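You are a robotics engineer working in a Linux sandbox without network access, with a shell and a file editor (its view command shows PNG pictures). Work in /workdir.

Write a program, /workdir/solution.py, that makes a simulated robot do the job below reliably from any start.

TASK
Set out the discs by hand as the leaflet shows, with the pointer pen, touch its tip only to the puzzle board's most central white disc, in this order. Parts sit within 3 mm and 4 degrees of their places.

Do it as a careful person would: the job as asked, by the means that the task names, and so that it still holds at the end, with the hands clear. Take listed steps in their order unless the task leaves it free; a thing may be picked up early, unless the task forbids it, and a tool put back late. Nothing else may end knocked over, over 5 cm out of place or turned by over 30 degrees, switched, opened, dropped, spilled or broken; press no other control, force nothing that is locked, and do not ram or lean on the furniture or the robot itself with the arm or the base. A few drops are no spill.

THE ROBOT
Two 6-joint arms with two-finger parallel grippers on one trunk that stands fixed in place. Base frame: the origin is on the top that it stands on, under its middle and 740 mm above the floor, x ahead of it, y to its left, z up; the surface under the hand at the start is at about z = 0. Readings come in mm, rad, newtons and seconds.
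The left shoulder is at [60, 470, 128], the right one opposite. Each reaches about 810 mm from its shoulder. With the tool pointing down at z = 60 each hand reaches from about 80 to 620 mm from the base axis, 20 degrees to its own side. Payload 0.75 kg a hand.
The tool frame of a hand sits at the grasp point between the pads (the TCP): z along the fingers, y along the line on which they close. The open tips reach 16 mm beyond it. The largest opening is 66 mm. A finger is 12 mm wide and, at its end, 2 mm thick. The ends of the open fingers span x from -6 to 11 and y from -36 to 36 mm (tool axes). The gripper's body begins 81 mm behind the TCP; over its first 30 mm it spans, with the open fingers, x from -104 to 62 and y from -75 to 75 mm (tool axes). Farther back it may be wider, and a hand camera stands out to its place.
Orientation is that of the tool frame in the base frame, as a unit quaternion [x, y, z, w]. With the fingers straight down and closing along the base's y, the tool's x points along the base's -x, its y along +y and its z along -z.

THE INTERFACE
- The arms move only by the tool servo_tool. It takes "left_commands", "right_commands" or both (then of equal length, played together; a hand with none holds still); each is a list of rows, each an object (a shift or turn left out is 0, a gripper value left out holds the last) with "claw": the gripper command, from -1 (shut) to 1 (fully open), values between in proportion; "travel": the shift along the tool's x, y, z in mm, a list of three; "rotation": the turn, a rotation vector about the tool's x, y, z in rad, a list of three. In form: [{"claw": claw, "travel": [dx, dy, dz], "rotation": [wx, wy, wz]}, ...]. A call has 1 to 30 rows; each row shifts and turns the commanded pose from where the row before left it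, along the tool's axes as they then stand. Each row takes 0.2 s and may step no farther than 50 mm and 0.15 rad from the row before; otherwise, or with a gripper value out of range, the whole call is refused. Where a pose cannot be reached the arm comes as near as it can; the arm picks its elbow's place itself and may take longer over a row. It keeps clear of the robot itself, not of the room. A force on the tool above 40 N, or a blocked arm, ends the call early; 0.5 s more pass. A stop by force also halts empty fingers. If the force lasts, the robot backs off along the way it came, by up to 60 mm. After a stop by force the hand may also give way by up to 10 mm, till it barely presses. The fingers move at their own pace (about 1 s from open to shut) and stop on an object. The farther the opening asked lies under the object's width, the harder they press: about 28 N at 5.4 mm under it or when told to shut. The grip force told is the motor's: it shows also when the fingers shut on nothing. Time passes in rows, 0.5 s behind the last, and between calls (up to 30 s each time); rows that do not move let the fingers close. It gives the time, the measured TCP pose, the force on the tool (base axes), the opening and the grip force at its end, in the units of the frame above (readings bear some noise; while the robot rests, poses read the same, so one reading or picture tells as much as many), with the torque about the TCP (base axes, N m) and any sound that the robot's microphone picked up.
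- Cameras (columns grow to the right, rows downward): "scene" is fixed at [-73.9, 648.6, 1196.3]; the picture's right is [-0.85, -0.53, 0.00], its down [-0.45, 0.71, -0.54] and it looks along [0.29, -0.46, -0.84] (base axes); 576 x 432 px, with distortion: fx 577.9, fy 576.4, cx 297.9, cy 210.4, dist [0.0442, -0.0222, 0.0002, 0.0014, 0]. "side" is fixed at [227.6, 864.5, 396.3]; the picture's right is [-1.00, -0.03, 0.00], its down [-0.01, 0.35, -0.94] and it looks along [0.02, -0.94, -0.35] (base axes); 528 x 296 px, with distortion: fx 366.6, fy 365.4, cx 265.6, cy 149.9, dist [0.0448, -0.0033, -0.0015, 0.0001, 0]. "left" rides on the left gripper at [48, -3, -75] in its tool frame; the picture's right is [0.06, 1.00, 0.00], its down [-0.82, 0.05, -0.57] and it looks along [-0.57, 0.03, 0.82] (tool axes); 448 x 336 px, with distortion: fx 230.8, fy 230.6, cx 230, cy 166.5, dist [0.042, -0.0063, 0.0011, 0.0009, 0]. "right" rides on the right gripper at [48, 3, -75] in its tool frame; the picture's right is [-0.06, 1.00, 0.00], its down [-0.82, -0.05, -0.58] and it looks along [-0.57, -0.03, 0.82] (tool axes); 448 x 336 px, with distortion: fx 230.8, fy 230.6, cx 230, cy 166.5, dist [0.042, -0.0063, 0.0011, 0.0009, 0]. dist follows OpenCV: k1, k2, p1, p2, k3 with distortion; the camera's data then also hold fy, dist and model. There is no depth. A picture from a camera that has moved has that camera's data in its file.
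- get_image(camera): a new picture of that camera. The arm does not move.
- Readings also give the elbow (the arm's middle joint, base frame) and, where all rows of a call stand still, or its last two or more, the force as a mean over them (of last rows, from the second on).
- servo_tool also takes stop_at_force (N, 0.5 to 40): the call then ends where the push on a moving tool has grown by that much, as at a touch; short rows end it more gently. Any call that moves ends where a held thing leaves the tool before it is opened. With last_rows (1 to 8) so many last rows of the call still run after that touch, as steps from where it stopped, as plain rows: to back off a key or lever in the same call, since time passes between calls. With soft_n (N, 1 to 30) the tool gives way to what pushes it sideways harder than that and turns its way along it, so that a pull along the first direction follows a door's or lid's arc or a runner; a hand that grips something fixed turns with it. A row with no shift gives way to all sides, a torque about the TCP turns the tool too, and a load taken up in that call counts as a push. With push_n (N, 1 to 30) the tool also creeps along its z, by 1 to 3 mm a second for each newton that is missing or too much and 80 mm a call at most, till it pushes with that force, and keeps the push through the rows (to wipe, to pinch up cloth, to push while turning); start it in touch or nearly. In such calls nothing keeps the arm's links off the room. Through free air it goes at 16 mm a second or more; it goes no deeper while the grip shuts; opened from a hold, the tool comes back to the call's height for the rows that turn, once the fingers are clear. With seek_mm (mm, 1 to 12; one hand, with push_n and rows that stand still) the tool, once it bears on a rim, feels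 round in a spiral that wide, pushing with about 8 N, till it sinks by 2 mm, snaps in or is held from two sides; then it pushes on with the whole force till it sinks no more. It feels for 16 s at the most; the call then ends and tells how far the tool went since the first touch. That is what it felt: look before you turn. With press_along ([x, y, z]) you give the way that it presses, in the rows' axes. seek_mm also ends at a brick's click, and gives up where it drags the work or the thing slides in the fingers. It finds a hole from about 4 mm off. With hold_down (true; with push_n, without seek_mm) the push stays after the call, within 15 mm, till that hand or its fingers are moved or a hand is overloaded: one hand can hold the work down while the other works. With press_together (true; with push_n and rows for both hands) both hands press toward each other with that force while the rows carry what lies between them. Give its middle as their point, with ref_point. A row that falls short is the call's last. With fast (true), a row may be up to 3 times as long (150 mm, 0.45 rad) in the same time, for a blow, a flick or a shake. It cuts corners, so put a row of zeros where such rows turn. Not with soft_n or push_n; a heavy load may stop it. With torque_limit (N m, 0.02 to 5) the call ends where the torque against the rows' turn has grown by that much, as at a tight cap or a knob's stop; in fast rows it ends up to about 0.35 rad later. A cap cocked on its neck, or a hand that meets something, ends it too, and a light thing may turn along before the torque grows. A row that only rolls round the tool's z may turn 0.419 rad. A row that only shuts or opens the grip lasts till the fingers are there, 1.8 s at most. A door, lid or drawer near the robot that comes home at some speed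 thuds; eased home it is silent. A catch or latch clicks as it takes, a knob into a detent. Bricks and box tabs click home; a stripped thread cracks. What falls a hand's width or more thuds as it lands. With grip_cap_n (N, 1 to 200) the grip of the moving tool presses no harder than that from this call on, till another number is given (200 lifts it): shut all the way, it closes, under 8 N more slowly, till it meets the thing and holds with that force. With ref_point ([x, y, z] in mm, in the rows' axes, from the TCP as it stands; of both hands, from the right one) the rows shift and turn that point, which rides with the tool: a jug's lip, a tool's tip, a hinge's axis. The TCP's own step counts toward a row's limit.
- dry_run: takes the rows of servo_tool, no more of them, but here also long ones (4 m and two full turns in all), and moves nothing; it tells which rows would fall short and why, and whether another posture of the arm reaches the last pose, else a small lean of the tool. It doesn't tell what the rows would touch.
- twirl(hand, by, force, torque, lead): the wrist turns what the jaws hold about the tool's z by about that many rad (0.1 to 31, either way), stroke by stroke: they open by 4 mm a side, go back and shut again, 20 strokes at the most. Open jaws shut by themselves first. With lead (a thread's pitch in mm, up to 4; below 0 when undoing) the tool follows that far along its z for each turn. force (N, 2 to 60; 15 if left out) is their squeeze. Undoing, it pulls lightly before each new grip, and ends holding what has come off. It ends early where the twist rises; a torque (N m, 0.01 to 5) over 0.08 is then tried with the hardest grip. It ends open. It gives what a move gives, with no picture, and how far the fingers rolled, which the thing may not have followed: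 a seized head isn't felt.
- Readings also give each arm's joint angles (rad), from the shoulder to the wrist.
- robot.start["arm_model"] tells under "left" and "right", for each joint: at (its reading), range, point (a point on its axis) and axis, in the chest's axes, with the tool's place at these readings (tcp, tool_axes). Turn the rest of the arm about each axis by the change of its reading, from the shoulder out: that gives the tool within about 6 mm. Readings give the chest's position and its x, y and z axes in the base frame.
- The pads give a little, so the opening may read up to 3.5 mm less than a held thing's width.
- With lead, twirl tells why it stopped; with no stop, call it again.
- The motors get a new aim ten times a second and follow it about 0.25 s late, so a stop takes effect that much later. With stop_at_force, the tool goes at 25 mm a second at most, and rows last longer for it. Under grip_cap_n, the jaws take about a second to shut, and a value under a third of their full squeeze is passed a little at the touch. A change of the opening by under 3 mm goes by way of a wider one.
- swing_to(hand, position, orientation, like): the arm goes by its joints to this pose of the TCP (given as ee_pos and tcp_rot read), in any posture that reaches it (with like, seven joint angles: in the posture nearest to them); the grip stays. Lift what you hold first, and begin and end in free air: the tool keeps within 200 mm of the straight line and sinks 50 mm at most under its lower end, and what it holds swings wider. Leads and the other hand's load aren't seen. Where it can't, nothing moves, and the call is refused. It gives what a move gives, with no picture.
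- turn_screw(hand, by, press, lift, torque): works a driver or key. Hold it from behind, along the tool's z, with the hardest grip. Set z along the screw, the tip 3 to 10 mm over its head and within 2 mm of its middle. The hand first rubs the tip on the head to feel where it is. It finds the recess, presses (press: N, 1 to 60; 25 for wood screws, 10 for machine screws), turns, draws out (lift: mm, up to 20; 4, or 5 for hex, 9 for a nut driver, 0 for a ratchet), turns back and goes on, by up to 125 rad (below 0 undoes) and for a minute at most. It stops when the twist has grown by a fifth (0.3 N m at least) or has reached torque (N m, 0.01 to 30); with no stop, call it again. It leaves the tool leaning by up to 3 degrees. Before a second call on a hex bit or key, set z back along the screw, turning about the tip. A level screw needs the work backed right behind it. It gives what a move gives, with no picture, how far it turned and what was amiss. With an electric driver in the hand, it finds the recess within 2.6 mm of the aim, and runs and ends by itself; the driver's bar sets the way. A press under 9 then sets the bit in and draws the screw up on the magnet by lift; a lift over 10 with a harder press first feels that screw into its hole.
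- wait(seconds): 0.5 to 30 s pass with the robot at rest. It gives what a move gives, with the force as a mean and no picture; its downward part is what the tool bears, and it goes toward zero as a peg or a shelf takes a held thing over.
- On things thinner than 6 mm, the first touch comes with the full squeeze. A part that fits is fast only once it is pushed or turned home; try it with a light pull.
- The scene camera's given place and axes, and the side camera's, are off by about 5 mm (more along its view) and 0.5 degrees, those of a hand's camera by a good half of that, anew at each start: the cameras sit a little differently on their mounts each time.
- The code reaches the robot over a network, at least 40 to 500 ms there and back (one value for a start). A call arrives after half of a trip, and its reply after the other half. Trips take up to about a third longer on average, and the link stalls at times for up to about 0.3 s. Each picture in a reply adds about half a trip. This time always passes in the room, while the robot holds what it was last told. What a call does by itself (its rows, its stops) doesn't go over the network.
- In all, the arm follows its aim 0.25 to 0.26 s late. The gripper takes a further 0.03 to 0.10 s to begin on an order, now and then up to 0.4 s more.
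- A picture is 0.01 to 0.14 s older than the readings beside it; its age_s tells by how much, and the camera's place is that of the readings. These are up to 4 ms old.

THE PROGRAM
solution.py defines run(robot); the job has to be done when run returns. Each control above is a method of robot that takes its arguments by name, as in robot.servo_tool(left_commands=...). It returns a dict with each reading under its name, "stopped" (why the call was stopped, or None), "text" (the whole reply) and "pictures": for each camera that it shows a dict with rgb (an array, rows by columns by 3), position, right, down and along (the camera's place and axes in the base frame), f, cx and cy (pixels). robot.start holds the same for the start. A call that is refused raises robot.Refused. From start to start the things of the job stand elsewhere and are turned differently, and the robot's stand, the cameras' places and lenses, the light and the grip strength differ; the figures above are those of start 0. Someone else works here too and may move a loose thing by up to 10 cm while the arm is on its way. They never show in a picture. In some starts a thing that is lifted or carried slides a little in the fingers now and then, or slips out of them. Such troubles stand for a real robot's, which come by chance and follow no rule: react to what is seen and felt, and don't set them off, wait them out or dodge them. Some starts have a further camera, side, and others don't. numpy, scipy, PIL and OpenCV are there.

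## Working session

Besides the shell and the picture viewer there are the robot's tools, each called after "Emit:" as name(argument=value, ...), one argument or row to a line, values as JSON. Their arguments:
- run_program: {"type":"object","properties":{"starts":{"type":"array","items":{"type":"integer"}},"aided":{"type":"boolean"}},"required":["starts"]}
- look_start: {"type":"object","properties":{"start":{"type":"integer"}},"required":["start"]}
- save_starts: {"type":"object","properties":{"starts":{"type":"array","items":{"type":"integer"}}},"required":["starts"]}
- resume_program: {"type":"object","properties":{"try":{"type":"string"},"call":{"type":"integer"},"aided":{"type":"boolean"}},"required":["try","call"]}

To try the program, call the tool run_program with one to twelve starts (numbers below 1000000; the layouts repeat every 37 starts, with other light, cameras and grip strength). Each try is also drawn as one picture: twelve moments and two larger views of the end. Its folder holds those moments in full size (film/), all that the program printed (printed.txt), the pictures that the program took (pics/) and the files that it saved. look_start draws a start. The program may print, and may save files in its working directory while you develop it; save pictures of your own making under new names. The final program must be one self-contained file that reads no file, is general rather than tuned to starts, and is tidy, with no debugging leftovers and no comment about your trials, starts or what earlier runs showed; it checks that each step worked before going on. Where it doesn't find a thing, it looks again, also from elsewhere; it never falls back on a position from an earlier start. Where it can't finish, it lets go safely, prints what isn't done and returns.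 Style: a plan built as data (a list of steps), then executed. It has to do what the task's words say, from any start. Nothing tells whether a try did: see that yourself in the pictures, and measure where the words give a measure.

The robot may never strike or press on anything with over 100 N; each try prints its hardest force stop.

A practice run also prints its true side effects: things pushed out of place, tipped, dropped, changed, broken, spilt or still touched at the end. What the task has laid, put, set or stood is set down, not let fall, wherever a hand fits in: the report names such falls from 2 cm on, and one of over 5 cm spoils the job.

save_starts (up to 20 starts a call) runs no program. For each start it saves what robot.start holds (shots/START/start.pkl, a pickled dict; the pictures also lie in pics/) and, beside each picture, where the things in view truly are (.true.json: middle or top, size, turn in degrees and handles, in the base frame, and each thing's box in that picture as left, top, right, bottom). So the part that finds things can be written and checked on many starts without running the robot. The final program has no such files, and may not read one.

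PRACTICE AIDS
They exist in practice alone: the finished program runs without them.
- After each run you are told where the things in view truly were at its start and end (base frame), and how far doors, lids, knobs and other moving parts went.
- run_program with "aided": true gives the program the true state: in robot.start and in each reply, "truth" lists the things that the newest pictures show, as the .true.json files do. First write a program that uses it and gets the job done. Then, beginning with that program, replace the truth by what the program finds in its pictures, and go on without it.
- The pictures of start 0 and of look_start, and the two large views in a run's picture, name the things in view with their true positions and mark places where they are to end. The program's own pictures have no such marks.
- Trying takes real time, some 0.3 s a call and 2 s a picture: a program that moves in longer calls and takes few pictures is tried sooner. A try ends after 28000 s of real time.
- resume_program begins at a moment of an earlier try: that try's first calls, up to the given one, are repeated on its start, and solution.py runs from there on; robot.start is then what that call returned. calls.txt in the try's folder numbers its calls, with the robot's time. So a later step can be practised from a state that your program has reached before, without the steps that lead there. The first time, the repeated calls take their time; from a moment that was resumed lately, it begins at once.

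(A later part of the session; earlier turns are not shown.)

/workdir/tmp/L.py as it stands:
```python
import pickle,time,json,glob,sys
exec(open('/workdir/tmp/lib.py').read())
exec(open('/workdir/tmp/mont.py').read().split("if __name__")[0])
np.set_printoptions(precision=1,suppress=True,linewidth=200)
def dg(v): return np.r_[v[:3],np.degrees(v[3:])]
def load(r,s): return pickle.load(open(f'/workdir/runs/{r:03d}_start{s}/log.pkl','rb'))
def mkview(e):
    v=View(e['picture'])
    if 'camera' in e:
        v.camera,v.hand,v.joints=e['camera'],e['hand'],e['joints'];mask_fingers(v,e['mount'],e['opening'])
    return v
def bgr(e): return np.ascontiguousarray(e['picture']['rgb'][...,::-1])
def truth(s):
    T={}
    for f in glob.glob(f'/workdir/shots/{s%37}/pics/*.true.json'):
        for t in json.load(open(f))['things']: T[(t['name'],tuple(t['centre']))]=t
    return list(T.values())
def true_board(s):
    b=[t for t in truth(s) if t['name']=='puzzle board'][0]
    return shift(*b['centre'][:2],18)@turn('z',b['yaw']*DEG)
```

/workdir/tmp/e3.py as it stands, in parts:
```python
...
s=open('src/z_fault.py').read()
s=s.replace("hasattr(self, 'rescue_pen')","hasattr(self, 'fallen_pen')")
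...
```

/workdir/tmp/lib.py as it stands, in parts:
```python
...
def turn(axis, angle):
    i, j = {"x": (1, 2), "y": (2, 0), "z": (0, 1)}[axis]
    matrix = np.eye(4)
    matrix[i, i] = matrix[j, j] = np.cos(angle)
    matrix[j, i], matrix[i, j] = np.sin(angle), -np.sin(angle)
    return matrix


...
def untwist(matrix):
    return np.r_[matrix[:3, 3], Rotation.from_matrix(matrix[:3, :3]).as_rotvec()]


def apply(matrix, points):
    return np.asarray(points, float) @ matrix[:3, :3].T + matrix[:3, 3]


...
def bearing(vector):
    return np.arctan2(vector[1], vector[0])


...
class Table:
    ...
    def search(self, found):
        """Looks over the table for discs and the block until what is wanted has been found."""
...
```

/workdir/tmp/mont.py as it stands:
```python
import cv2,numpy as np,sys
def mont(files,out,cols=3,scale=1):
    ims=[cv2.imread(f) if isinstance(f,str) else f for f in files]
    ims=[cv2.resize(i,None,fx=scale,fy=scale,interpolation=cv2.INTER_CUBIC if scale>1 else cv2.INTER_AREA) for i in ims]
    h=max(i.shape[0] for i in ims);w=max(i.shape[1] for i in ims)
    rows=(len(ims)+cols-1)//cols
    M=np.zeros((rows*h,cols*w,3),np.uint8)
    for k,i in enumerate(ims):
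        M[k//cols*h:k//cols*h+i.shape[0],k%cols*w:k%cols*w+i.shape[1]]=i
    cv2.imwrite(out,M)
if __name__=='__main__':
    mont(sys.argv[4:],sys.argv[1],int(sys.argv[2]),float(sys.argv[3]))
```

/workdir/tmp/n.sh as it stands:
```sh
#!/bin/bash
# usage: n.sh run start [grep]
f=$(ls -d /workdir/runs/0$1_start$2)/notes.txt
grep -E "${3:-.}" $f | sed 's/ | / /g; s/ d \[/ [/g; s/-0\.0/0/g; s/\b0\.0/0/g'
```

Emit:
run_program(
  starts=[2000,2001,2002,2003,2004,2005,2006,2007,2008,2009,2010,2011],
)

```text
start 2000: the program ran to its end; ended at 591 s after 445 calls; force stops 0; side effects: none; picture: runs/024_start2000/film.png
truly, at the start (base frame, mm): puzzle board middle [390.0, -34.0, 9.0], turned -89.0 degrees; puzzle disc middle [186.0, -265.0, 7.0], turned -94.0 degrees; puzzle disc middle [307.0, 242.0, 7.0], turned 24.0 degrees; puzzle disc middle [371.0, 203.0, 7.0], turned -93.0 degrees; puzzle disc middle [344.0, -384.0, 7.0], turned 72.0 degrees; puzzle disc middle [409.0, 297.0, 7.0], turned -20.0 degrees; puzzle disc middle [288.0, -293.0, 7.0], turned -105.0 degrees; puzzle disc middle [286.0, 367.0, 7.0], turned -162.0 degrees; pointer pen middle [415.0, -276.0, 76.0], turned -92.0 degrees; pen block middle [416.0, -271.0, 29.0], turned -92.0 degrees; leaflet middle [702.0, 7.0, 133.0], turned -92.0 degrees
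truly, at the end (base frame, mm): puzzle board middle [390.0, -34.0, 9.0], turned -89.0 degrees; puzzle disc middle [416.0, -8.0, 19.0], turned -98.0 degrees; puzzle disc middle [363.0, -7.0, 19.0], turned 24.0 degrees; puzzle disc middle [471.0, 48.0, 19.0], turned -98.0 degrees; puzzle disc middle [363.0, -116.0, 19.0], turned 104.0 degrees; puzzle disc middle [472.0, -6.0, 19.0], turned -44.0 degrees; puzzle disc middle [363.0, -62.0, 19.0], turned -90.0 degrees; puzzle disc middle [417.0, -62.0, 19.0], turned -28.0 degrees; pointer pen middle [419.0, -271.0, 76.0], turned -92.0 degrees; pen block middle [416.0, -272.0, 29.0], turned -92.0 degrees
Trying to set a black disc on d3: the left hand has not yet seated the disc.
Done.
calls 445 cpu 25

start 2001: the program ran to its end; ended at 658 s after 463 calls; force stops 0; side effects: none; picture: runs/024_start2001/film.png
truly, at the start (base frame, mm): puzzle board middle [249.0, 21.0, 9.0], turned -91.0 degrees; puzzle disc middle [164.0, -207.0, 7.0], turned -121.0 degrees; puzzle disc middle [157.0, 261.0, 7.0], turned -123.0 degrees; puzzle disc middle [256.0, 392.0, 7.0], turned -65.0 degrees; puzzle disc middle [206.0, -375.0, 7.0], turned 81.0 degrees; puzzle disc middle [318.0, 286.0, 7.0], turned -125.0 degrees; puzzle disc middle [237.0, -230.0, 7.0], turned 50.0 degrees; puzzle disc middle [12.0, 170.0, 7.0], turned 163.0 degrees; pointer pen middle [356.0, -254.0, 76.0], turned -110.0 degrees; pen block middle [359.0, -249.0, 29.0], turned -110.0 degrees; leaflet middle [599.0, -27.0, 133.0], turned -85.0 degrees
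truly, at the end (base frame, mm): puzzle board middle [249.0, 21.0, 9.0], turned -91.0 degrees; puzzle disc middle [277.0, 47.0, 19.0], turned -124.0 degrees; puzzle disc middle [224.0, 50.0, 19.0], turned -100.0 degrees; puzzle disc middle [331.0, 99.0, 19.0], turned -98.0 degrees; puzzle disc middle [220.0, -58.0, 19.0], turned 115.0 degrees; puzzle disc middle [331.0, 46.0, 19.0], turned -134.0 degrees; puzzle disc middle [274.0, -6.0, 19.0], turned 45.0 degrees; puzzle disc middle [221.0, -4.0, 19.0], turned -155.0 degrees; pointer pen middle [361.0, -252.0, 76.0], turned -109.0 degrees; pen block middle [358.0, -251.0, 29.0], turned -110.0 degrees
Trying to set a white disc on c3: the right hand has not yet seated the disc.
Done.
calls 463 cpu 24

start 2002: the program ran to its end; ended at 630 s after 430 calls; force stops 0; side effects: none; picture: runs/024_start2002/film.png
truly, at the start (base frame, mm): puzzle board middle [356.0, 98.0, 9.0], turned -91.0 degrees; puzzle disc middle [190.0, -177.0, 7.0], turned -104.0 degrees; puzzle disc middle [207.0, 393.0, 7.0], turned -170.0 degrees; puzzle disc middle [379.0, 440.0, 7.0], turned -72.0 degrees; puzzle disc middle [177.0, -311.0, 7.0], turned -46.0 degrees; puzzle disc middle [429.0, 353.0, 7.0], turned 93.0 degrees; puzzle disc middle [358.0, -200.0, 7.0], turned 6.0 degrees; puzzle disc middle [302.0, 492.0, 7.0], turned 21.0 degrees; pointer pen middle [354.0, -314.0, 76.0], turned -101.0 degrees; pen block middle [357.0, -309.0, 29.0], turned -101.0 degrees; leaflet middle [665.0, 78.0, 133.0], turned -88.0 degrees
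truly, at the end (base frame, mm): puzzle board middle [356.0, 98.0, 9.0], turned -91.0 degrees; puzzle disc middle [383.0, 124.0, 19.0], turned 56.0 degrees; puzzle disc middle [329.0, 71.0, 19.0], turned 179.0 degrees; puzzle disc middle [439.0, 176.0, 19.0], turned -102.0 degrees; puzzle disc middle [326.0, 17.0, 19.0], turned -40.0 degrees; puzzle disc middle [437.0, 122.0, 19.0], turned 70.0 degrees; puzzle disc middle [383.0, 70.0, 19.0], turned -141.0 degrees; puzzle disc middle [330.0, 126.0, 19.0], turned -38.0 degrees; pointer pen middle [359.0, -310.0, 76.0], turned -101.0 degrees; pen block middle [356.0, -309.0, 29.0], turned -102.0 degrees
Done.
calls 430 cpu 23

start 2003: the program ran to its end; ended at 591 s after 475 calls; force stops 0; side effects: none; picture: runs/024_start2003/film.png
truly, at the start (base frame, mm): puzzle board middle [393.0, 27.0, 9.0], turned -92.0 degrees; puzzle disc middle [267.0, -235.0, 7.0], turned -112.0 degrees; puzzle disc middle [193.0, 266.0, 7.0], turned 158.0 degrees; puzzle disc middle [440.0, 361.0, 7.0], turned -91.0 degrees; puzzle disc middle [112.0, -160.0, 7.0], turned 167.0 degrees; puzzle disc middle [353.0, 257.0, 7.0], turned 155.0 degrees; puzzle disc middle [455.0, -206.0, 7.0], turned 51.0 degrees; puzzle disc middle [183.0, 414.0, 7.0], turned -148.0 degrees; pointer pen middle [475.0, -302.0, 76.0], turned -69.0 degrees; pen block middle [475.0, -297.0, 29.0], turned -69.0 degrees; leaflet middle [718.0, -15.0, 133.0], turned -89.0 degrees
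truly, at the end (base frame, mm): puzzle board middle [393.0, 27.0, 9.0], turned -92.0 degrees; puzzle disc middle [420.0, 53.0, 19.0], turned 92.0 degrees; puzzle disc middle [366.0, 1.0, 19.0], turned 163.0 degrees; puzzle disc middle [476.0, 106.0, 19.0], turned -117.0 degrees; puzzle disc middle [364.0, -54.0, 19.0], turned 140.0 degrees; puzzle disc middle [475.0, 51.0, 19.0], turned 145.0 degrees; puzzle disc middle [420.0, -2.0, 19.0], turned 132.0 degrees; puzzle disc middle [366.0, 55.0, 19.0], turned -132.0 degrees; pointer pen middle [474.0, -301.0, 76.0], turned -68.0 degrees; pen block middle [474.0, -297.0, 29.0], turned -68.0 degrees
Trying to set a white disc on c3: the right hand has not yet seated the disc.
Trying to set a white disc on c3: the left hand has not yet seated the disc.
Done.
calls 475 cpu 25

start 2004: the program ran to its end; ended at 643 s after 427 calls; force stops 0; side effects: none; picture: runs/024_start2004/film.png
truly, at the start (base frame, mm): puzzle board middle [343.0, 70.0, 9.0], turned -88.0 degrees; puzzle disc middle [178.0, -183.0, 7.0], turned -87.0 degrees; puzzle disc middle [104.0, 181.0, 7.0], turned -61.0 degrees; puzzle disc middle [401.0, 416.0, 7.0], turned -109.0 degrees; puzzle disc middle [28.0, -115.0, 7.0], turned -92.0 degrees; puzzle disc middle [384.0, 311.0, 7.0], turned 153.0 degrees; puzzle disc middle [274.0, -174.0, 7.0], turned -139.0 degrees; puzzle disc middle [260.0, 339.0, 7.0], turned -45.0 degrees; pointer pen middle [380.0, -266.0, 76.0], turned -116.0 degrees; pen block middle [384.0, -262.0, 29.0], turned -116.0 degrees; leaflet middle [651.0, 35.0, 133.0], turned -88.0 degrees
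truly, at the end (base frame, mm): puzzle board middle [343.0, 70.0, 9.0], turned -88.0 degrees; puzzle disc middle [369.0, 97.0, 19.0], turned 101.0 degrees; puzzle disc middle [315.0, 96.0, 19.0], turned -22.0 degrees; puzzle disc middle [421.0, 154.0, 19.0], turned -139.0 degrees; puzzle disc middle [316.0, 41.0, 19.0], turned -139.0 degrees; puzzle disc middle [424.0, 99.0, 19.0], turned 134.0 degrees; puzzle disc middle [319.0, -13.0, 19.0], turned -131.0 degrees; puzzle disc middle [372.0, 44.0, 19.0], turned -65.0 degrees; pointer pen middle [380.0, -262.0, 76.0], turned -116.0 degrees; pen block middle [382.0, -264.0, 29.0], turned -116.0 degrees
Done.
calls 427 cpu 23

start 2005: the program ran to its end; ended at 614 s after 425 calls; force stops 0; side effects: none; picture: runs/024_start2005/film.png
truly, at the start (base frame, mm): puzzle board middle [408.0, 33.0, 9.0], turned -90.0 degrees; puzzle disc middle [157.0, -148.0, 7.0], turned -111.0 degrees; puzzle disc middle [164.0, 306.0, 7.0], turned 172.0 degrees; puzzle disc middle [312.0, 253.0, 7.0], turned -97.0 degrees; puzzle disc middle [361.0, -315.0, 7.0], turned 125.0 degrees; puzzle disc middle [476.0, 304.0, 7.0], turned -105.0 degrees; puzzle disc middle [300.0, -198.0, 7.0], turned 61.0 degrees; puzzle disc middle [252.0, 271.0, 7.0], turned 174.0 degrees; pointer pen middle [460.0, -287.0, 76.0], turned -104.0 degrees; pen block middle [462.0, -282.0, 29.0], turned -104.0 degrees; leaflet middle [713.0, 4.0, 133.0], turned -89.0 degrees
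truly, at the end (base frame, mm): puzzle board middle [408.0, 33.0, 9.0], turned -90.0 degrees; puzzle disc middle [434.0, 59.0, 19.0], turned 64.0 degrees; puzzle disc middle [381.0, 7.0, 19.0], turned 171.0 degrees; puzzle disc middle [489.0, 113.0, 19.0], turned -82.0 degrees; puzzle disc middle [435.0, 5.0, 19.0], turned 118.0 degrees; puzzle disc middle [488.0, 60.0, 19.0], turned -126.0 degrees; puzzle disc middle [380.0, -48.0, 19.0], turned 64.0 degrees; puzzle disc middle [380.0, 61.0, 19.0], turned 168.0 degrees; pointer pen middle [460.0, -284.0, 76.0], turned -104.0 degrees; pen block middle [462.0, -282.0, 29.0], turned -104.0 degrees
Done.
calls 425 cpu 24

start 2006: the program ran to its end; ended at 539 s after 432 calls; force stops 0; side effects: none; picture: runs/024_start2006/film.png
truly, at the start (base frame, mm): puzzle board middle [292.0, -26.0, 9.0], turned -88.0 degrees; puzzle disc middle [118.0, -258.0, 7.0], turned -110.0 degrees; puzzle disc middle [40.0, 106.0, 7.0], turned 95.0 degrees; puzzle disc middle [211.0, 279.0, 7.0], turned -112.0 degrees; puzzle disc middle [271.0, -417.0, 7.0], turned 86.0 degrees; puzzle disc middle [347.0, 206.0, 7.0], turned -161.0 degrees; puzzle disc middle [301.0, -273.0, 7.0], turned -79.0 degrees; puzzle disc middle [-5.0, 209.0, 7.0], turned 167.0 degrees; pointer pen middle [386.0, -376.0, 76.0], turned -114.0 degrees; pen block middle [389.0, -372.0, 29.0], turned -114.0 degrees
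truly, at the end (base frame, mm): puzzle board middle [292.0, -26.0, 9.0], turned -88.0 degrees; puzzle disc middle [319.0, 1.0, 19.0], turned -124.0 degrees; puzzle disc middle [321.0, -51.0, 19.0], turned 126.0 degrees; puzzle disc middle [370.0, 59.0, 19.0], turned -113.0 degrees; puzzle disc middle [269.0, -107.0, 19.0], turned 161.0 degrees; puzzle disc middle [372.0, 4.0, 19.0], turned -158.0 degrees; puzzle disc middle [266.0, -55.0, 19.0], turned -69.0 degrees; puzzle disc middle [264.0, -1.0, 19.0], turned -136.0 degrees; pointer pen middle [387.0, -373.0, 76.0], turned -113.0 degrees; pen block middle [388.0, -372.0, 29.0], turned -114.0 degrees
Done.
calls 432 cpu 23

start 2007: the program ran to its end; ended at 663 s after 455 calls; force stops 0; side effects: none; picture: runs/024_start2007/film.png
truly, at the start (base frame, mm): puzzle board middle [359.0, 60.0, 9.0], turned -92.0 degrees; puzzle disc middle [174.0, -190.0, 7.0], turned -54.0 degrees; puzzle disc middle [120.0, 269.0, 7.0], turned 100.0 degrees; puzzle disc middle [387.0, 414.0, 7.0], turned -62.0 degrees; puzzle disc middle [122.0, -295.0, 7.0], turned 104.0 degrees; puzzle disc middle [452.0, 285.0, 7.0], turned 5.0 degrees; puzzle disc middle [287.0, -200.0, 7.0], turned -162.0 degrees; puzzle disc middle [180.0, 387.0, 7.0], turned -161.0 degrees; pointer pen middle [392.0, -349.0, 76.0], turned -121.0 degrees; pen block middle [396.0, -346.0, 29.0], turned -121.0 degrees
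truly, at the end (base frame, mm): puzzle board middle [359.0, 60.0, 9.0], turned -92.0 degrees; puzzle disc middle [386.0, 86.0, 19.0], turned 136.0 degrees; puzzle disc middle [331.0, 35.0, 19.0], turned 115.0 degrees; puzzle disc middle [442.0, 138.0, 19.0], turned -95.0 degrees; puzzle disc middle [329.0, -19.0, 19.0], turned 87.0 degrees; puzzle disc middle [440.0, 84.0, 19.0], turned 0.0 degrees; puzzle disc middle [385.0, 33.0, 19.0], turned -154.0 degrees; puzzle disc middle [332.0, 89.0, 19.0], turned -166.0 degrees; pointer pen middle [396.0, -351.0, 76.0], turned -121.0 degrees; pen block middle [395.0, -347.0, 29.0], turned -121.0 degrees
Trying to set a white disc on c3: the right hand has not yet seated the disc.
Done.
calls 455 cpu 25

start 2008: the program ran to its end; ended at 513 s after 419 calls; force stops 0; side effects: none; picture: runs/024_start2008/film.png
truly, at the start (base frame, mm): puzzle board middle [310.0, 72.0, 9.0], turned -88.0 degrees; puzzle disc middle [188.0, -192.0, 7.0], turned -71.0 degrees; puzzle disc middle [230.0, 309.0, 7.0], turned -116.0 degrees; puzzle disc middle [156.0, 351.0, 7.0], turned -117.0 degrees; puzzle disc middle [216.0, -347.0, 7.0], turned -119.0 degrees; puzzle disc middle [370.0, 372.0, 7.0], turned -66.0 degrees; puzzle disc middle [374.0, -167.0, 7.0], turned -137.0 degrees; puzzle disc middle [256.0, 422.0, 7.0], turned -163.0 degrees; pointer pen middle [355.0, -260.0, 76.0], turned -73.0 degrees; pen block middle [355.0, -255.0, 29.0], turned -73.0 degrees; leaflet middle [631.0, 102.0, 133.0], turned -96.0 degrees
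truly, at the end (base frame, mm): puzzle board middle [310.0, 72.0, 9.0], turned -88.0 degrees; puzzle disc middle [336.0, 99.0, 19.0], turned 123.0 degrees; puzzle disc middle [283.0, 98.0, 19.0], turned -117.0 degrees; puzzle disc middle [389.0, 154.0, 19.0], turned -80.0 degrees; puzzle disc middle [284.0, -11.0, 19.0], turned -92.0 degrees; puzzle disc middle [391.0, 100.0, 19.0], turned -96.0 degrees; puzzle disc middle [283.0, 43.0, 19.0], turned -130.0 degrees; puzzle disc middle [337.0, 46.0, 19.0], turned 153.0 degrees; pointer pen middle [354.0, -254.0, 76.0], turned -73.0 degrees; pen block middle [354.0, -255.0, 29.0], turned -73.0 degrees
Done.
calls 419 cpu 24

start 2009: the program ran to its end; ended at 600 s after 430 calls; force stops 0; side effects: none; picture: runs/024_start2009/film.png
truly, at the start (base frame, mm): puzzle board middle [366.0, 23.0, 9.0], turned -90.0 degrees; puzzle disc middle [292.0, -211.0, 7.0], turned -84.0 degrees; puzzle disc middle [244.0, 275.0, 7.0], turned 34.0 degrees; puzzle disc middle [314.0, 263.0, 7.0], turned -101.0 degrees; puzzle disc middle [196.0, -350.0, 7.0], turned 84.0 degrees; puzzle disc middle [382.0, 340.0, 7.0], turned 55.0 degrees; puzzle disc middle [492.0, -232.0, 7.0], turned -143.0 degrees; puzzle disc middle [184.0, 432.0, 7.0], turned 160.0 degrees; pointer pen middle [406.0, -352.0, 76.0], turned -91.0 degrees; pen block middle [408.0, -347.0, 29.0], turned -91.0 degrees; leaflet middle [692.0, -40.0, 133.0], turned -88.0 degrees
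truly, at the end (base frame, mm): puzzle board middle [366.0, 23.0, 9.0], turned -90.0 degrees; puzzle disc middle [393.0, 49.0, 19.0], turned 135.0 degrees; puzzle disc middle [339.0, -4.0, 19.0], turned 36.0 degrees; puzzle disc middle [448.0, 104.0, 19.0], turned -106.0 degrees; puzzle disc middle [338.0, -59.0, 19.0], turned 98.0 degrees; puzzle disc middle [447.0, 50.0, 19.0], turned 29.0 degrees; puzzle disc middle [392.0, -5.0, 19.0], turned -117.0 degrees; puzzle disc middle [339.0, 50.0, 19.0], turned 161.0 degrees; pointer pen middle [409.0, -347.0, 76.0], turned -91.0 degrees; pen block middle [406.0, -347.0, 29.0], turned -91.0 degrees
Done.
calls 430 cpu 23

start 2010: the program ran to its end; ended at 656 s after 422 calls; force stops 0; side effects: none; picture: runs/024_start2010/film.png
truly, at the start (base frame, mm): puzzle board middle [347.0, -76.0, 9.0], turned -90.0 degrees; puzzle disc middle [254.0, -317.0, 7.0], turned -60.0 degrees; puzzle disc middle [186.0, 151.0, 7.0], turned -86.0 degrees; puzzle disc middle [436.0, 227.0, 7.0], turned -95.0 degrees; puzzle disc middle [339.0, -421.0, 7.0], turned -9.0 degrees; puzzle disc middle [451.0, 149.0, 7.0], turned -162.0 degrees; puzzle disc middle [385.0, -313.0, 7.0], turned 89.0 degrees; puzzle disc middle [223.0, 316.0, 7.0], turned 19.0 degrees; pointer pen middle [457.0, -320.0, 76.0], turned -84.0 degrees; pen block middle [458.0, -315.0, 29.0], turned -84.0 degrees
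truly, at the end (base frame, mm): puzzle board middle [347.0, -79.0, 9.0], turned -90.0 degrees; puzzle disc middle [373.0, -53.0, 19.0], turned -45.0 degrees; puzzle disc middle [320.0, -106.0, 19.0], turned 114.0 degrees; puzzle disc middle [428.0, 2.0, 19.0], turned -116.0 degrees; puzzle disc middle [320.0, -160.0, 19.0], turned 26.0 degrees; puzzle disc middle [428.0, -51.0, 19.0], turned 96.0 degrees; puzzle disc middle [374.0, -105.0, 19.0], turned -7.0 degrees; puzzle disc middle [319.0, -53.0, 19.0], turned 15.0 degrees; pointer pen middle [456.0, -318.0, 76.0], turned -84.0 degrees; pen block middle [457.0, -315.0, 29.0], turned -84.0 degrees
Done.
calls 422 cpu 24

start 2011: the program ran to its end; ended at 648 s after 460 calls; force stops 0; side effects: none; picture: runs/024_start2011/film.png
truly, at the start (base frame, mm): puzzle board middle [356.0, 90.0, 9.0], turned -91.0 degrees; puzzle disc middle [277.0, -189.0, 7.0], turned -67.0 degrees; puzzle disc middle [129.0, 288.0, 7.0], turned -110.0 degrees; puzzle disc middle [340.0, 418.0, 7.0], turned -77.0 degrees; puzzle disc middle [221.0, -311.0, 7.0], turned -52.0 degrees; puzzle disc middle [481.0, 341.0, 7.0], turned -119.0 degrees; puzzle disc middle [355.0, -186.0, 7.0], turned -148.0 degrees; puzzle disc middle [259.0, 344.0, 7.0], turned -87.0 degrees; pointer pen middle [497.0, -292.0, 76.0], turned -69.0 degrees; pen block middle [496.0, -287.0, 29.0], turned -69.0 degrees; leaflet middle [718.0, 30.0, 133.0], turned -91.0 degrees
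truly, at the end (base frame, mm): puzzle board middle [356.0, 90.0, 9.0], turned -91.0 degrees; puzzle disc middle [383.0, 116.0, 19.0], turned 138.0 degrees; puzzle disc middle [329.0, 62.0, 19.0], turned -83.0 degrees; puzzle disc middle [437.0, 169.0, 19.0], turned -105.0 degrees; puzzle disc middle [327.0, 8.0, 19.0], turned -37.0 degrees; puzzle disc middle [437.0, 115.0, 19.0], turned -144.0 degrees; puzzle disc middle [382.0, 62.0, 19.0], turned 63.0 degrees; puzzle disc middle [330.0, 116.0, 19.0], turned -92.0 degrees; pointer pen middle [493.0, -289.0, 76.0], turned -69.0 degrees; pen block middle [494.0, -288.0, 29.0], turned -69.0 degrees
Done.
calls 460 cpu 26
```

```bash
cd /workdir && for s in 2001 2003 2007; do tmp/n.sh 24 $s "^(c3|[a-f][1-6] right [0-9.]+ .* 6[0-9][0-9] )" ; done; tmp/n.sh 24 2000 "^d3"; echo; for s in $(seq 2000 2011); do tmp/n.sh 24 $s "^(pen|point|back)" | grep -oE "pen \[[^]]*\] [0-9.]+|held [^]]*\] [0-9.]+|touch [-0-9.]+|floor [-0-9.]+|slant [0-9]+" | sed 's/pen \[[^]]*\]/pen/' | tr '\n' ';'; echo; done
```

```text
c3 right 2.27 [-10.0 0 0] -1 562 see [-0.1 0 0.4] 0.92 [0.9 1.1 1.3] [-0.5 -0.5 0.3] grip 38.50 board [0.6 0 0 0.1 0 0] held [-0.4 -0.1 2.2 -0.1 -1.6] 0.79 [0.6 0.3 0] level [-1.4 -1.1 3.1] seat [3.0 -1.0 2.6] 0.96 
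c3 left 3.23 [0 0 0] 1 475 see [0.1 1.2 1.4] 1.00 [-1.1 -2.2 3.5] [-1.0 2.9 -2.8] [0 1.3 0.2] grip 38.90 board [-0.4 0.2 -0.1 0 0 0] held [-1.1 0 1.2 0.3 1.8] 0.91 [-0.6 -0.2 -0.3] level [0.7 0.7 2.8] seat [0.1 -0.4 0.2] 0.94 
c3 right 4.95 [20.0 0 -165.0] -1 636 see [-0.1 0.1 0.4] 1.00 [0.3 -0.4 0] [-0.5 -0.3 -0.1] grip 38.50 board [0.2 0.2 0.1 0 -0.1 0] held [0.9 -0.1 1.9 0 -1.9] 1.00 [0.2 -0.4 -0.3] level [-0.4 -0.1 2.9] seat [3.3 -0.3 2.3] 0.91 
c3 left 4.09 [-10.0 0 0] -1 553 see [-0.8 0.7 2.0] 1.00 [0.6 0.1 1.5] [0 0.8 -0.4] grip 38.50 board [-0.3 -0.3 -0.2 0 0.2 0] held [-1.8 0.1 0.8 0.7 -2.0] 0.85 [-0.2 -0.4 0.1] level [0.5 0.5 5.1] seat [1.8 0 2.5] 0.96 
c3 left 4.57 [-10.0 -30.0 -30.0] -1 553 see [0.3 0.5 1.2] 1.00 [0.7 -1.9 4.4] [-0.3 0.4 -0.5] grip 38.90 board [0.2 0.2 0.1 0 0 0] held [0.9 -0.3 0.1 0.3 0.1] 0.73 [-0.6 -0.6 0] level [-0.6 0.2 2.5] seat [-0.5 0.9 0.5] 0.99 
c3 right 5.32 [20.0 0 -165.0] -1 644 see [-0.1 -0.1 0.3] 0.92 [-1.3 0.7 0.6] [0.3 0.3 -0.1] grip 38.40 board [0 0.1 -0.5 0.1 -0.1 0] held [0.6 -0.1 2.6 -0.1 5.5] 1.03 [0.7 -0.8 -0.3] [0.3 -1.9 -6.3] [-0.5 -0.4 -3.5] level [0.4 -1.3 4.5] seat [0.1 -0.4 1.8] 0.88 
c3 left 3.37 [0 0 0] -1 500 see [-0.4 0.4 0] 1.00 [1.3 -0.6 3.6] [-1.7 2.0 -3.1] [-0.7 0.4 -2.6] grip 38.40 board [0.2 0 0.3 0 0.2 0] held [0.4 0.1 -0.2 -0.1 0.5] 1.00 [0 -0.2 -0.2] level [-0.8 0 1.5] seat [-0.9 0.3 0.4] 0.99 
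d3 left 4.55 [20.0 0 165.0] -1 638 see [0.4 0.4 0.4] 0.81 [-0.5 0.3 -0.9] [-0.5 0.6 -0.1] grip 38.40 board [0.2 -0.3 0 0.1 0 0] held [0.7 0.2 2.1 0.2 1.3] 1.00 [-0.3 -0.7 1.2] level [-0.8 1.8 2.9] seat [3.6 0.4 2.2] 0.93 
d3 right 4.11 [-10.0 0 0] -1 548 see [0.1 0.1 -0.1] 0.83 [0.2 2.4 3.5] [0.5 0.1 0.2] grip 38.60 board [0 0 -0.2 0 -0.1 -0.1] held [-0.6 0 0.7 -0.5 -2.4] 0.89 [-0.1 0.1 0.3] level [-0.7 0.5 1.8] seat [-1.0 -0.4 0.1] 0.93 block [2.4 0] 0.88 

pen 0.97;held [1.1 0.1 0.2 0.4 0.4] 0.84;slant 16;touch 0.22;held [0.1 -0.2 -0.1 -0.3 -0.3] 0.88;floor -1.01;pen 0.98;
pen 0.74;held [-0.4 -0.2 -0.2 -0.3 0.6] 0.91;slant 12;touch -1.08;held [-0.5 0 -0.3 0.6 -0.4] 0.91;floor -0.20;pen 0.86;
pen 0.92;held [2.0 0.1 -0.1 0.2 0.4] 0.90;slant 28;touch 0.56;held [0.2 -0.1 0.1 -0.2 0] 0.90;floor -1.46;pen 1.00;
pen 0.93;held [1.9 -0.1 0.9 0.5 -0.5] 0.82;slant 24;touch 1.21;held [0.7 -0.1 0.6 0 0.3] 0.82;floor -1.90;pen 0.93;
pen 0.71;held [2.6 -0.1 0 -0.2 0] 0.71;slant 24;touch -0.71;held [1.4 -0.1 -0.2 0.1 0.5] 0.78;floor -1.54;pen 0.83;
pen 0.88;held [1.5 0.1 0.8 0.1 0] 0.77;slant 24;touch -0.19;held [-0.1 0 0 -0.2 -0.3] 0.74;floor -1.08;pen 0.93;
pen 0.90;held [1.5 -0.1 0 -0.3 0.4] 0.97;slant 8;touch -1.13;held [-0.8 0 -0.8 -0.1 -0.1] 0.91;floor 0.28;pen 1.00;
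pen 0.71;held [0.5 0 0.1 -0.1 0.3] 0.90;slant 24;touch 1.16;held [0.8 0 -0.1 0.5 0.3] 0.90;floor -1.65;pen 0.72;
pen 0.89;held [0.4 0.1 0.3 -0.2 0.1] 0.91;slant 24;touch 1.73;held [0.9 0.1 0.4 -0.2 0.3] 0.82;floor -0.77;pen 0.90;
pen 0.97;held [0.7 0 0.1 0.4 0.2] 0.88;slant 20;touch -0.29;held [0 0 0 -0.1 -0.1] 0.84;floor -0.24;pen 1.00;
pen 0.85;held [0.3 0.1 0.2 0.3 0.3] 0.87;slant 8;touch -1.34;held [-0.6 0 -0.4 -0.3 -0.2] 0.87;floor 0.36;pen 0.97;
pen 1.00;held [2.8 0.1 0.1 -0.1 0.4] 0.91;slant 28;touch -0.97;held [-0.4 0 -0.3 -0.2 -0.4] 0.97;floor -1.14;pen 0.89;
```

```bash
cd /workdir && cat > tmp/v8.py <<'E'
import glob,re,numpy as np
from collections import defaultdict
rows=[]
for f in sorted(glob.glob('runs/0[12][0-9]_start*/notes.txt')):
    r=int(f[5:8])
    if r<15: continue
    for line in open(f):
        m=re.match(r'([a-f][1-6]) (left|right) ([-\d.]+) \[(.*?)\] (-?1) (\d+)',line)
        if not m: continue
        lv=re.search(r'level \[(.*?)\]',line);st=re.search(r'seat \[(.*?)\] ([\d.]+)',line);hd=re.search(r'held \[(.*?)\]',line)
        if not(lv and st): continue
        lean,ph,qh=map(float,m[4].split());s=np.array(st[1].split(),float);l=np.array(lv[1].split(),float);h=np.array(hd[1].split(),float)
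        ok=float(st[2])>.6 and np.hypot(*s[:2])<2.6 and s[2]<1.3
        rows.append((r,f[14:-10],m[1],m[2],lean,qh,int(m[5]),int(m[6]),h,l,s,ok))
G=defaultdict(list)
for x in rows: G[(x[6],x[4],'rev' if abs(x[5])>90 else 'fwd')].append(x)
np.set_printoptions(precision=1,suppress=True)
for k in sorted(G):
    g=G[k];print(k,len(g),'fails',sum(not x[-1] for x in g),'dist',min(x[7] for x in g),max(x[7] for x in g),'level',np.mean([x[9] for x in g],0),'seat',np.mean([x[10] for x in g if x[-1]],0))
for x in rows:
    if not x[-1]: print(*x[:-1])
E
python3 tmp/v8.py
```

```text
Traceback (most recent call last):
  File "/workdir/tmp/v8.py", line 12, in <module>
    lean,ph,qh=map(float,m[4].split());s=np.array(st[1].split(),float);l=np.array(lv[1].split(),float);h=np.array(hd[1].split(),float)
                                         ~~~~~~~~^^^^^^^^^^^^^^^^^^^^^
ValueError: could not convert string to float: '-0.8]'
```

```bash
cd /workdir && sed -i 's/\\\[(\.\*?)\\\]/\\[([^]]*)\\]/g; s/(\[\\d\.\]+)/([-\\d.]+)/' tmp/v8.py && python3 tmp/v8.py
```

```text
(-1, -10.0, 'fwd') 95 fails 6 dist 520 626 level [-0.8  0.1  2.1] seat [-0.3  0.   0.2]
(-1, 0.0, 'fwd') 156 fails 3 dist 396 568 level [-0.7  0.1  1.8] seat [-0.3  0.   0.2]
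(-1, 10.0, 'fwd') 9 fails 0 dist 440 519 level [-0.6  0.3  1.2] seat [-0.2  0.1  0.1]
(-1, 20.0, 'fwd') 7 fails 1 dist 401 501 level [-0.8  0.3  3.7] seat [-0.1  0.5  0.1]
(-1, 20.0, 'rev') 37 fails 6 dist 612 646 level [-0.5 -0.   3. ] seat [-0.4 -0.3  0.2]
(-1, 28.0, 'rev') 9 fails 1 dist 651 674 level [-0.4 -0.4  3.1] seat [-0.2 -0.2  0.1]
(1, -20.0, 'fwd') 2 fails 0 dist 463 475 level [ 0.5 -0.2  2.2] seat [0.6 0.  0.3]
(1, -10.0, 'fwd') 20 fails 0 dist 485 532 level [0.9 0.  1.2] seat [ 0.5 -0.6  0.1]
(1, 0.0, 'fwd') 50 fails 0 dist 347 494 level [0.7 0.  1.8] seat [ 0.2 -0.2  0.2]
(1, 20.0, 'fwd') 1 fails 0 dist 426 426 level [-0.8  1.2  2.9] seat [0.1 0.8 0.1]
(1, 20.0, 'rev') 1 fails 1 dist 523 523 level [ 0.9 -2.4  3.4] seat nan
17 1007 d3 left -10.0 0.0 -1 586 [ 1.2 -0.   0.9 -0.4 -0.7] [0.5 1.5 3.6] [4.  0.9 2.3]
17 1012 d3 right 20.0 -165.0 -1 626 [ 1.  -0.2  1.8 -0.   0.1] [-1.5 -1.   2.8] [ 1.8 -0.7  2.3]
17 1032 d3 left 20.0 135.0 1 523 [ 0.5 -0.   1.9 -0.  -3.8] [ 0.9 -2.4  3.4] [-1.9 -0.1  2.5]
17 1032 d3 left 0.0 0.0 -1 522 [ 1.6  0.1  0.6 -0.5  0.9] [-1.1 -0.4  1.1] [-2.5  0.5  2.3]
18 1015 c3 right 28.0 -165.0 -1 651 [-1.3 -0.   2.5  0.   0.1] [ 0.7 -1.6  3.9] [ 2.6 -0.4  1.7]
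18 1034 d3 left 20.0 150.0 -1 614 [-0.5  0.1  3.   0.1  8.4] [-1.3  0.3  2.7] [ 0.1 -0.4  1.3]
19 1023 e4 right 0.0 0.0 -1 523 [ 1.2 -0.  -0.9 -0.1 -9.8] [-1.6  1.8  2.9] [-2.7 -0.9  2.5]
19 1033 c3 right -10.0 0.0 -1 570 [ 2.4  0.1 -0.1  0.  -4.6] [-1.7  0.5  2.9] [-0.9 -3.1  2.9]
19 1036 b2 left 0.0 0.0 -1 477 [ 0.3  0.2  1.8 -0.  -2.2] [-1.1  0.3  1.6] [-0.4  0.7 -0.7]
22 1006 c3 right 20.0 -165.0 -1 645 [ 1.  -0.   2.4 -0.2  1.7] [ 1.  -0.2  3.7] [ 4.7 -0.4  2.6]
22 1006 c3 left -10.0 0.0 -1 560 [-1.6  0.1  0.6  0.6 -2.8] [0.6 1.5 5.2] [2.1 0.2 2.3]
22 1006 c3 left -10.0 30.0 -1 560 [-1.   0.1  0.5  0.3 -5.4] [0.5 1.1 5.5] [2.1 0.5 2.4]
23 1010 c4 left 20.0 45.0 -1 501 [  2.1  -0.1  -2.3  -0.1 -23.4] [-3.9 -0.8 17.7] [-4.7  0.7  6.8]
24 2000 d3 left 20.0 165.0 -1 638 [0.7 0.2 2.1 0.2 1.3] [-0.8  1.8  2.9] [3.6 0.4 2.2]
24 2001 c3 right -10.0 0.0 -1 562 [-0.4 -0.1  2.2 -0.1 -1.6] [-1.4 -1.1  3.1] [ 3.  -1.   2.6]
24 2003 c3 right 20.0 -165.0 -1 636 [ 0.9 -0.1  1.9 -0.  -1.9] [-0.4 -0.1  2.9] [ 3.3 -0.3  2.3]
24 2003 c3 left -10.0 0.0 -1 553 [-1.8  0.1  0.8  0.7 -2. ] [0.5 0.5 5.1] [1.8 0.  2.5]
24 2007 c3 right 20.0 -165.0 -1 644 [ 0.6 -0.1  2.6 -0.1  5.5] [ 0.4 -1.3  4.5] [ 0.1 -0.4  1.8]
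numpy/_core/fromnumeric.py:3860: RuntimeWarning: Mean of empty slice.
  return _methods._mean(a, axis=axis, dtype=dtype,
numpy/_core/_methods.py:144: RuntimeWarning: invalid value encountered in scalar divide
  ret = ret.dtype.type(ret / rcount)
```

```bash
cd /workdir && cat tmp/u2.py; cat > tmp/v9.py <<'E'
exec(open('tmp/L.py').read())
def show(r,s,which):
    d=load(r,s)
    M=[e for e in d['log'] if e['kind']=='move' and 'place' in e['by']]
    groups=[]
    for e in M:
        if not groups or e['n']-groups[-1][-1]['n']>4: groups.append([])
        groups[-1].append(e)
    for k in which:
        g=groups[k];ref=g[-5]['goal'][:3,3];n=g[0]['arm']
        sh=np.array([60,470*(1 if n=='left' else -1),0]);R=turn('z',-bearing(ref-sh))
        print(r,s,k,n)
        for e in g[-8:-1]:
            print('  goal',apply(R,e['goal'][:3,3]-ref),'pose',apply(R,e['pose'][:3,3]-ref),'trim',apply(R,e['trim']),'F',apply(R,e['reply'][n+'_ft_force']),'dpitch',round(np.degrees(untwist(inv(e['goal'])@e['pose'])[4]),1))
if __name__=='__main__':
  show(24,2003,[1,2,3]);show(24,2001,[1]);show(24,2002,[1])
E
python3 tmp/v9.py
```

```text
exec(open('tmp/L.py').read())
d=load(int(sys.argv[1]),int(sys.argv[2]))
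pat=sys.argv[3].split(',')
for e in d['log']:
    if e['kind']=='move' and any(p in e['by'] for p in pat):
        a=e['arm'];r=e['reply']
        lead=np.array([0,0,84.])
        print(e['n'],e['by'].split('/')[-3:],'goal',e['goal'][:3,3],'lag',(e['goal']-e['pose'])[:3,3],'leadlag',apply(e['goal'],lead)-apply(e['pose'],lead),'trim',e['trim'],'F',np.array(r[a+'_ft_force']),r[a+'_opening'])
24 2003 1 right
  goal [ 0.  0. 22.] pose [-0.2  0.1 21.3] trim [0.3 2.5 4.7] F [ 0.5 -0.6  1.9] dpitch -0.6
  goal [ 0.  0. 16.] pose [-0.1  0.1 15.5] trim [0.4 2.4 5.3] F [ 1.  -1.3  2.2] dpitch -0.6
  goal [ 0.  0. 11.] pose [ 0.2  0.3 11.3] trim [0.5 2.3 5.6] F [0.1 0.3 1.9] dpitch -0.7
  goal [0. 0. 0.] pose [0.7 0.5 3.1] trim [0.3 2.  5.4] F [0.4 0.1 6.1] dpitch -0.3
  goal [-7.   0.3  0. ] pose [-4.3  0.5  3. ] trim [0.3 2.  5.4] F [ 8.6 -0.2  2.4] dpitch -0.4
  goal [-5.8  0.3 -2.2] pose [-4.3  0.   0.8] trim [0.3 2.  5.4] F [-6.7  0.1  2. ] dpitch -0.3
  goal [-4.3  0.2 -0.2] pose [-4.5 -5.9 -0.3] trim [0.3 2.  5.4] F [-8.4 -0.2  0.1] dpitch -0.8
24 2003 2 left
  goal [ 0.  0. 22.] pose [-0.1 -0.3 22.1] trim [ 4.2  0.7 13.5] F [ 1.1 -0.9  0.6] dpitch 1.4
  goal [ 0.  0. 16.] pose [-0.4  0.1 16.4] trim [ 4.3  1.  13.4] F [0.9 0.5 1.7] dpitch 1.7
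  goal [ 0.  0. 11.] pose [-0.2  0.5 10.8] trim [ 4.6  0.9 13. ] F [ 0.9 -0.5  1.8] dpitch 1.7
  goal [0. 0. 0.] pose [1.1 0.5 4.9] trim [ 4.8  0.6 13. ] F [-2.2  0.5 10. ] dpitch 1.3
  goal [-7.   0.2  0. ] pose [-2.4  0.7  5.1] trim [ 4.8  0.6 13. ] F [7.1 0.2 3.1] dpitch 0.6
  goal [-5.7  0.1 -2.4] pose [-3.3  0.6  2.7] trim [ 4.8  0.6 13. ] F [-5.3 -1.3  2.1] dpitch 0.8
  goal [-4.2  0.1 -0.4] pose [-5.   0.6 -0.9] trim [ 4.8  0.6 13. ] F [-8.1 -0.5 -0.8] dpitch 1.8
24 2003 3 left
  goal [-0.  0. 22.] pose [-2.2  0.3 22.1] trim [ 3.3  0.7 13.5] F [0.3 0.4 1.9] dpitch 1.5
  goal [-0.  0. 16.] pose [ 0.3 -0.9 16.4] trim [ 5.1  0.5 13.4] F [ 0.7 -0.1  2.1] dpitch 1.1
  goal [-0.  0. 11.] pose [-0.   0.8 10.9] trim [ 4.8  1.3 13.1] F [ 1.  -0.8  1.3] dpitch 1.2
  goal [0. 0. 0.] pose [0.9 0.9 2.7] trim [ 4.8  0.6 13.1] F [1.4 0.1 4.5] dpitch 1.0
  goal [-7.  -0.1  0. ] pose [-4.2  1.   2.6] trim [ 4.8  0.6 13.1] F [8.3 0.1 1.6] dpitch 0.9
  goal [-5.7 -0.  -1.9] pose [-4.3  0.2  0.5] trim [ 4.8  0.6 13.1] F [-4.9  0.9  1. ] dpitch 1.0
  goal [-4.2 -0.   0.1] pose [-5.1  0.6 -0.3] trim [ 4.8  0.6 13.1] F [-8.4 -0.1 -0.9] dpitch 1.3
24 2001 1 right
  goal [ 0.  0. 22.] pose [-0.9 -1.8 17.1] trim [2.5 2.8 6.8] F [-2.3  0.4  0.7] dpitch 1.4
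  goal [ 0.  0. 16.] pose [ 0.9 -1.1 16.9] trim [ 3.2  4.2 10.7] F [ 1.2 -0.5  1.7] dpitch 1.0
  goal [ 0.  0. 11.] pose [-0.6  0.4 11. ] trim [ 2.4  5.1 10. ] F [-1.5 -0.5  0.7] dpitch 1.3
  goal [0. 0. 0.] pose [0.8 0.8 2. ] trim [ 2.8  4.7 10. ] F [ 0.5 -0.3  3.1] dpitch 1.1
  goal [-7.  0.  0.] pose [-5.  -1.1  2. ] trim [ 2.8  4.7 10. ] F [ 7.8 -1.2 -0.4] dpitch 0.8
  goal [-6.1  0.  -2.2] pose [-5.6 -1.2  0.9] trim [ 2.8  4.7 10. ] F [-5.9  0.9  1.2] dpitch 0.7
  goal [-4.6  0.  -0.2] pose [-4.7 -5.6  0.6] trim [ 2.8  4.7 10. ] F [-7.6 -0.1  0.4] dpitch 1.2
24 2002 1 right
  goal [ 0. -0. 22.] pose [ 1.8  1.1 24.3] trim [0.7 4.4 7.6] F [ 1.9 -0.4  1.2] dpitch -0.9
  goal [ 0. -0. 16.] pose [ 0.2  0.5 17.3] trim [-0.7  3.5  5.7] F [0.8 0.1 2.3] dpitch -0.4
  goal [ 0. -0. 11.] pose [-0.4 -1.  10.8] trim [-0.9  3.1  4.6] F [ 0.3 -0.8  1.8] dpitch -0.6
  goal [0. 0. 0.] pose [ 0.6 -1.2  4.3] trim [-0.6  3.9  4.7] F [-2.4 -0.1  4.7] dpitch -0.5
  goal [-7.  -0.3  0. ] pose [-3.4 -0.8  4.4] trim [-0.6  3.9  4.7] F [8.  0.6 2.1] dpitch 0.0
  goal [-5.8 -0.3 -2.5] pose [-4.1 -0.2  1.2] trim [-0.6  3.9  4.7] F [-6.2 -0.5  2.6] dpitch -0.3
  goal [-4.3 -0.2 -0.5] pose [-4.4  0.7  0.4] trim [-0.6  3.9  4.7] F [-7.6 -0.3  1.4] dpitch -0.7
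```

```bash
cd /workdir && cat > tmp/v10.py <<'E'
exec(open('tmp/L.py').read())
import re
out=[]
for f in sorted(glob.glob('runs/0[12][0-9]_start*/notes.txt')):
    r=int(f[5:8]);s=int(f[14:-10])
    if r not in map(int,sys.argv[1].split(',')): continue
    d=load(r,s)
    M=[e for e in d['log'] if e['kind']=='move' and e['by'].endswith('place')]
    if len(M)%5: continue
    lines=[l for l in open(f) if 'level' in l]
    for k,line in enumerate(lines):
        g=M[5*k:5*k+5];n=g[0]['arm'];ref=g[0]['goal'][:3,3]
        R=turn('z',-bearing(ref-np.array([60,470*(1 if n=='left' else -1),0])))
        st=re.search(r'seat \[([^]]*)\] ([-\d.]+)',line)
        if not st: continue
        seat=np.array(st[1].split(),float);ok=seat[2]<1.3
        m=re.match(r'([a-f][1-6]) (left|right) ([-\d.]+) \[([^]]*)\] (-?1) (\d+)',line)
        lv=np.array(re.search(r'level \[([^]]*)\]',line)[1].split(),float)
        out.append((r,s,m[1],float(m[4].split()[0]),int(m[5]),int(m[6]),lv,apply(R,(g[3]['pose']-g[2]['pose'])[:3,3]),apply(R,seat),ok))
lat=np.array([abs(o[7][1]) for o in out]);ok=np.array([o[-1] for o in out])
for a,b in ((0,.5),(.5,1),(1,2),(2,3),(3,4),(4,5),(5,9)):
    m=(lat>=a)&(lat<b);print(a,b,m.sum(),(~ok[m]).sum())
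for o in out:
    if not o[-1] or abs(o[7][1])>4: print(*o)
E
python3 tmp/v10.py 17,18,19,22,24
```

```text
0 0.5 107 4
0.5 1 57 1
1 2 57 2
2 3 47 0
3 4 33 0
4 5 21 4
5 9 7 5
17 1003 c2 -10.0 1 505 [ 1.1 -0.5  2.2] [-0.9 -4.  -1.5] [-0.  -1.   0.2] True
17 1007 c3 0.0 -1 546 [0.7 0.7 3. ] [-0.5 -4.3 -0.7] [-0.3 -0.9  0.3] True
17 1007 d3 -10.0 -1 586 [0.5 1.5 3.6] [-0.6  4.6  0.5] [0.9 4.  2.3] False
17 1007 d3 0.0 -1 500 [-1.4  1.   2.3] [ 0.4  4.4 -0.1] [-0.4  0.6  0.1] True
17 1012 d3 20.0 -1 626 [-1.5 -1.   2.8] [ 0.9 -5.1  0.1] [ 0.3 -1.9  2.3] False
17 1024 c2 -10.0 -1 604 [-0.2  0.2  1.8] [-0.2  4.7  0.8] [-0.1  1.   0.1] True
17 1030 e4 -10.0 -1 559 [-1.4 -0.8  2.2] [0.7 4.7 0.1] [-0.4  1.   0. ] True
17 1031 c4 0.0 -1 524 [-0.6 -0.7  3.1] [ 0.7 -4.4 -0.5] [-1.   0.1  0.3] True
17 1032 d3 20.0 1 523 [ 0.9 -2.4  3.4] [-1.7 -4.7 -1.2] [-1.  -1.6  2.5] False
17 1032 d3 0.0 -1 522 [-1.1 -0.4  1.1] [ 0.7 -0.7  1.1] [-1.9 -1.7  2.3] False
18 1015 c3 28.0 -1 651 [ 0.7 -1.6  3.9] [-0.4 -5.4 -1. ] [ 0.8 -2.5  1.7] False
18 1017 b2 0.0 1 471 [ 1.2 -0.2  2.8] [ 0.2 -4.7 -0.3] [-0.2 -1.3  0.3] True
18 1034 d3 20.0 -1 614 [-1.3  0.3  2.7] [ 0.8  5.3 -0.3] [ 0.4 -0.1  1.3] False
19 1021 c4 0.0 -1 494 [-0.7  0.3  1.9] [-0.3 -4.   0.3] [-0.3  0.6  0.1] True
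19 1023 e4 0.0 -1 523 [-1.6  1.8  2.9] [2.  0.3 1.9] [-2.1  1.9  2.5] False
19 1027 c4 0.0 1 450 [-0.5  0.9  1.6] [-1.1  4.4  0.2] [0.1 0.9 0.1] True
19 1033 c3 -10.0 -1 570 [-1.7  0.5  2.9] [-0.  -0.2 -0.2] [-3.2 -0.4  2.9] False
19 1035 c3 -10.0 -1 563 [-1.5 -0.9  0.9] [ 2.3 -4.1  1.2] [-0.2 -1.   0.3] True
22 1000 c3 20.0 -1 619 [-0.6 -0.2  4.1] [ 0.8 -4.4 -0.1] [-0.6  0.6  0.3] True
22 1001 c3 -10.0 -1 589 [-0.8 -0.1  2.4] [ 0.9 -4.4  0. ] [-0.2 -1.   0.2] True
22 1006 c3 20.0 -1 645 [ 1.  -0.2  3.7] [-0.8 -6.8 -0.7] [ 2.5 -4.   2.6] False
22 1006 c3 -10.0 -1 560 [0.6 1.5 5.2] [-0.3  0.4 -2.1] [1.3 1.7 2.3] False
22 1006 c3 -10.0 -1 560 [0.5 1.1 5.5] [-0.3 -1.  -3.3] [1.1 1.9 2.4] False
24 2000 d3 20.0 -1 638 [-0.8  1.8  2.9] [1.4 4.8 0.5] [1.8 3.2 2.2] False
24 2001 c3 -10.0 -1 562 [-1.4 -1.1  3.1] [ 0.9 -4.4 -0.3] [ 0.2 -3.2  2.6] False
24 2001 c4 0.0 1 452 [0.5 0.6 2.1] [-2.2  4.5 -0.5] [-0.4  1.2 -0.1] True
24 2003 c3 20.0 -1 636 [-0.4 -0.1  2.9] [-0.2 -6.  -1.1] [ 1.6 -2.9  2.3] False
24 2003 c3 -10.0 -1 553 [0.5 0.5 5.1] [-1.7  0.  -3.6] [1.2 1.3 2.5] False
24 2003 d3 -10.0 -1 592 [-0.6  0.2  1.8] [-0.5 -5.2  0.1] [-0.4 -1.2  0.2] True
24 2005 d4 -10.0 -1 567 [0.4 0.4 2.5] [0.5 4.1 0.8] [-0.3  1.2  0. ] True
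24 2006 d3 -10.0 -1 587 [-0.9  0.   1. ] [-0.1  4.9  0.3] [-0.1  0.9  0.1] True
24 2007 c3 20.0 -1 644 [ 0.4 -1.3  4.5] [ 0.1 -1.8 -0. ] [-0.3 -0.3  1.8] False
24 2009 b2 0.0 -1 530 [-1.5  0.7  2. ] [ 0.6 -4.2  0.3] [-0.4  0.7  0.4] True
24 2009 c3 20.0 -1 612 [ 1.1 -0.7  3.3] [-0.7 -5.9  0.3] [-1.1  0.4  0.2] True
24 2010 c4 -10.0 -1 581 [-0.1 -0.6  3.1] [ 0.4  4.4 -0.5] [ 0.4 -0.   0. ] True
```

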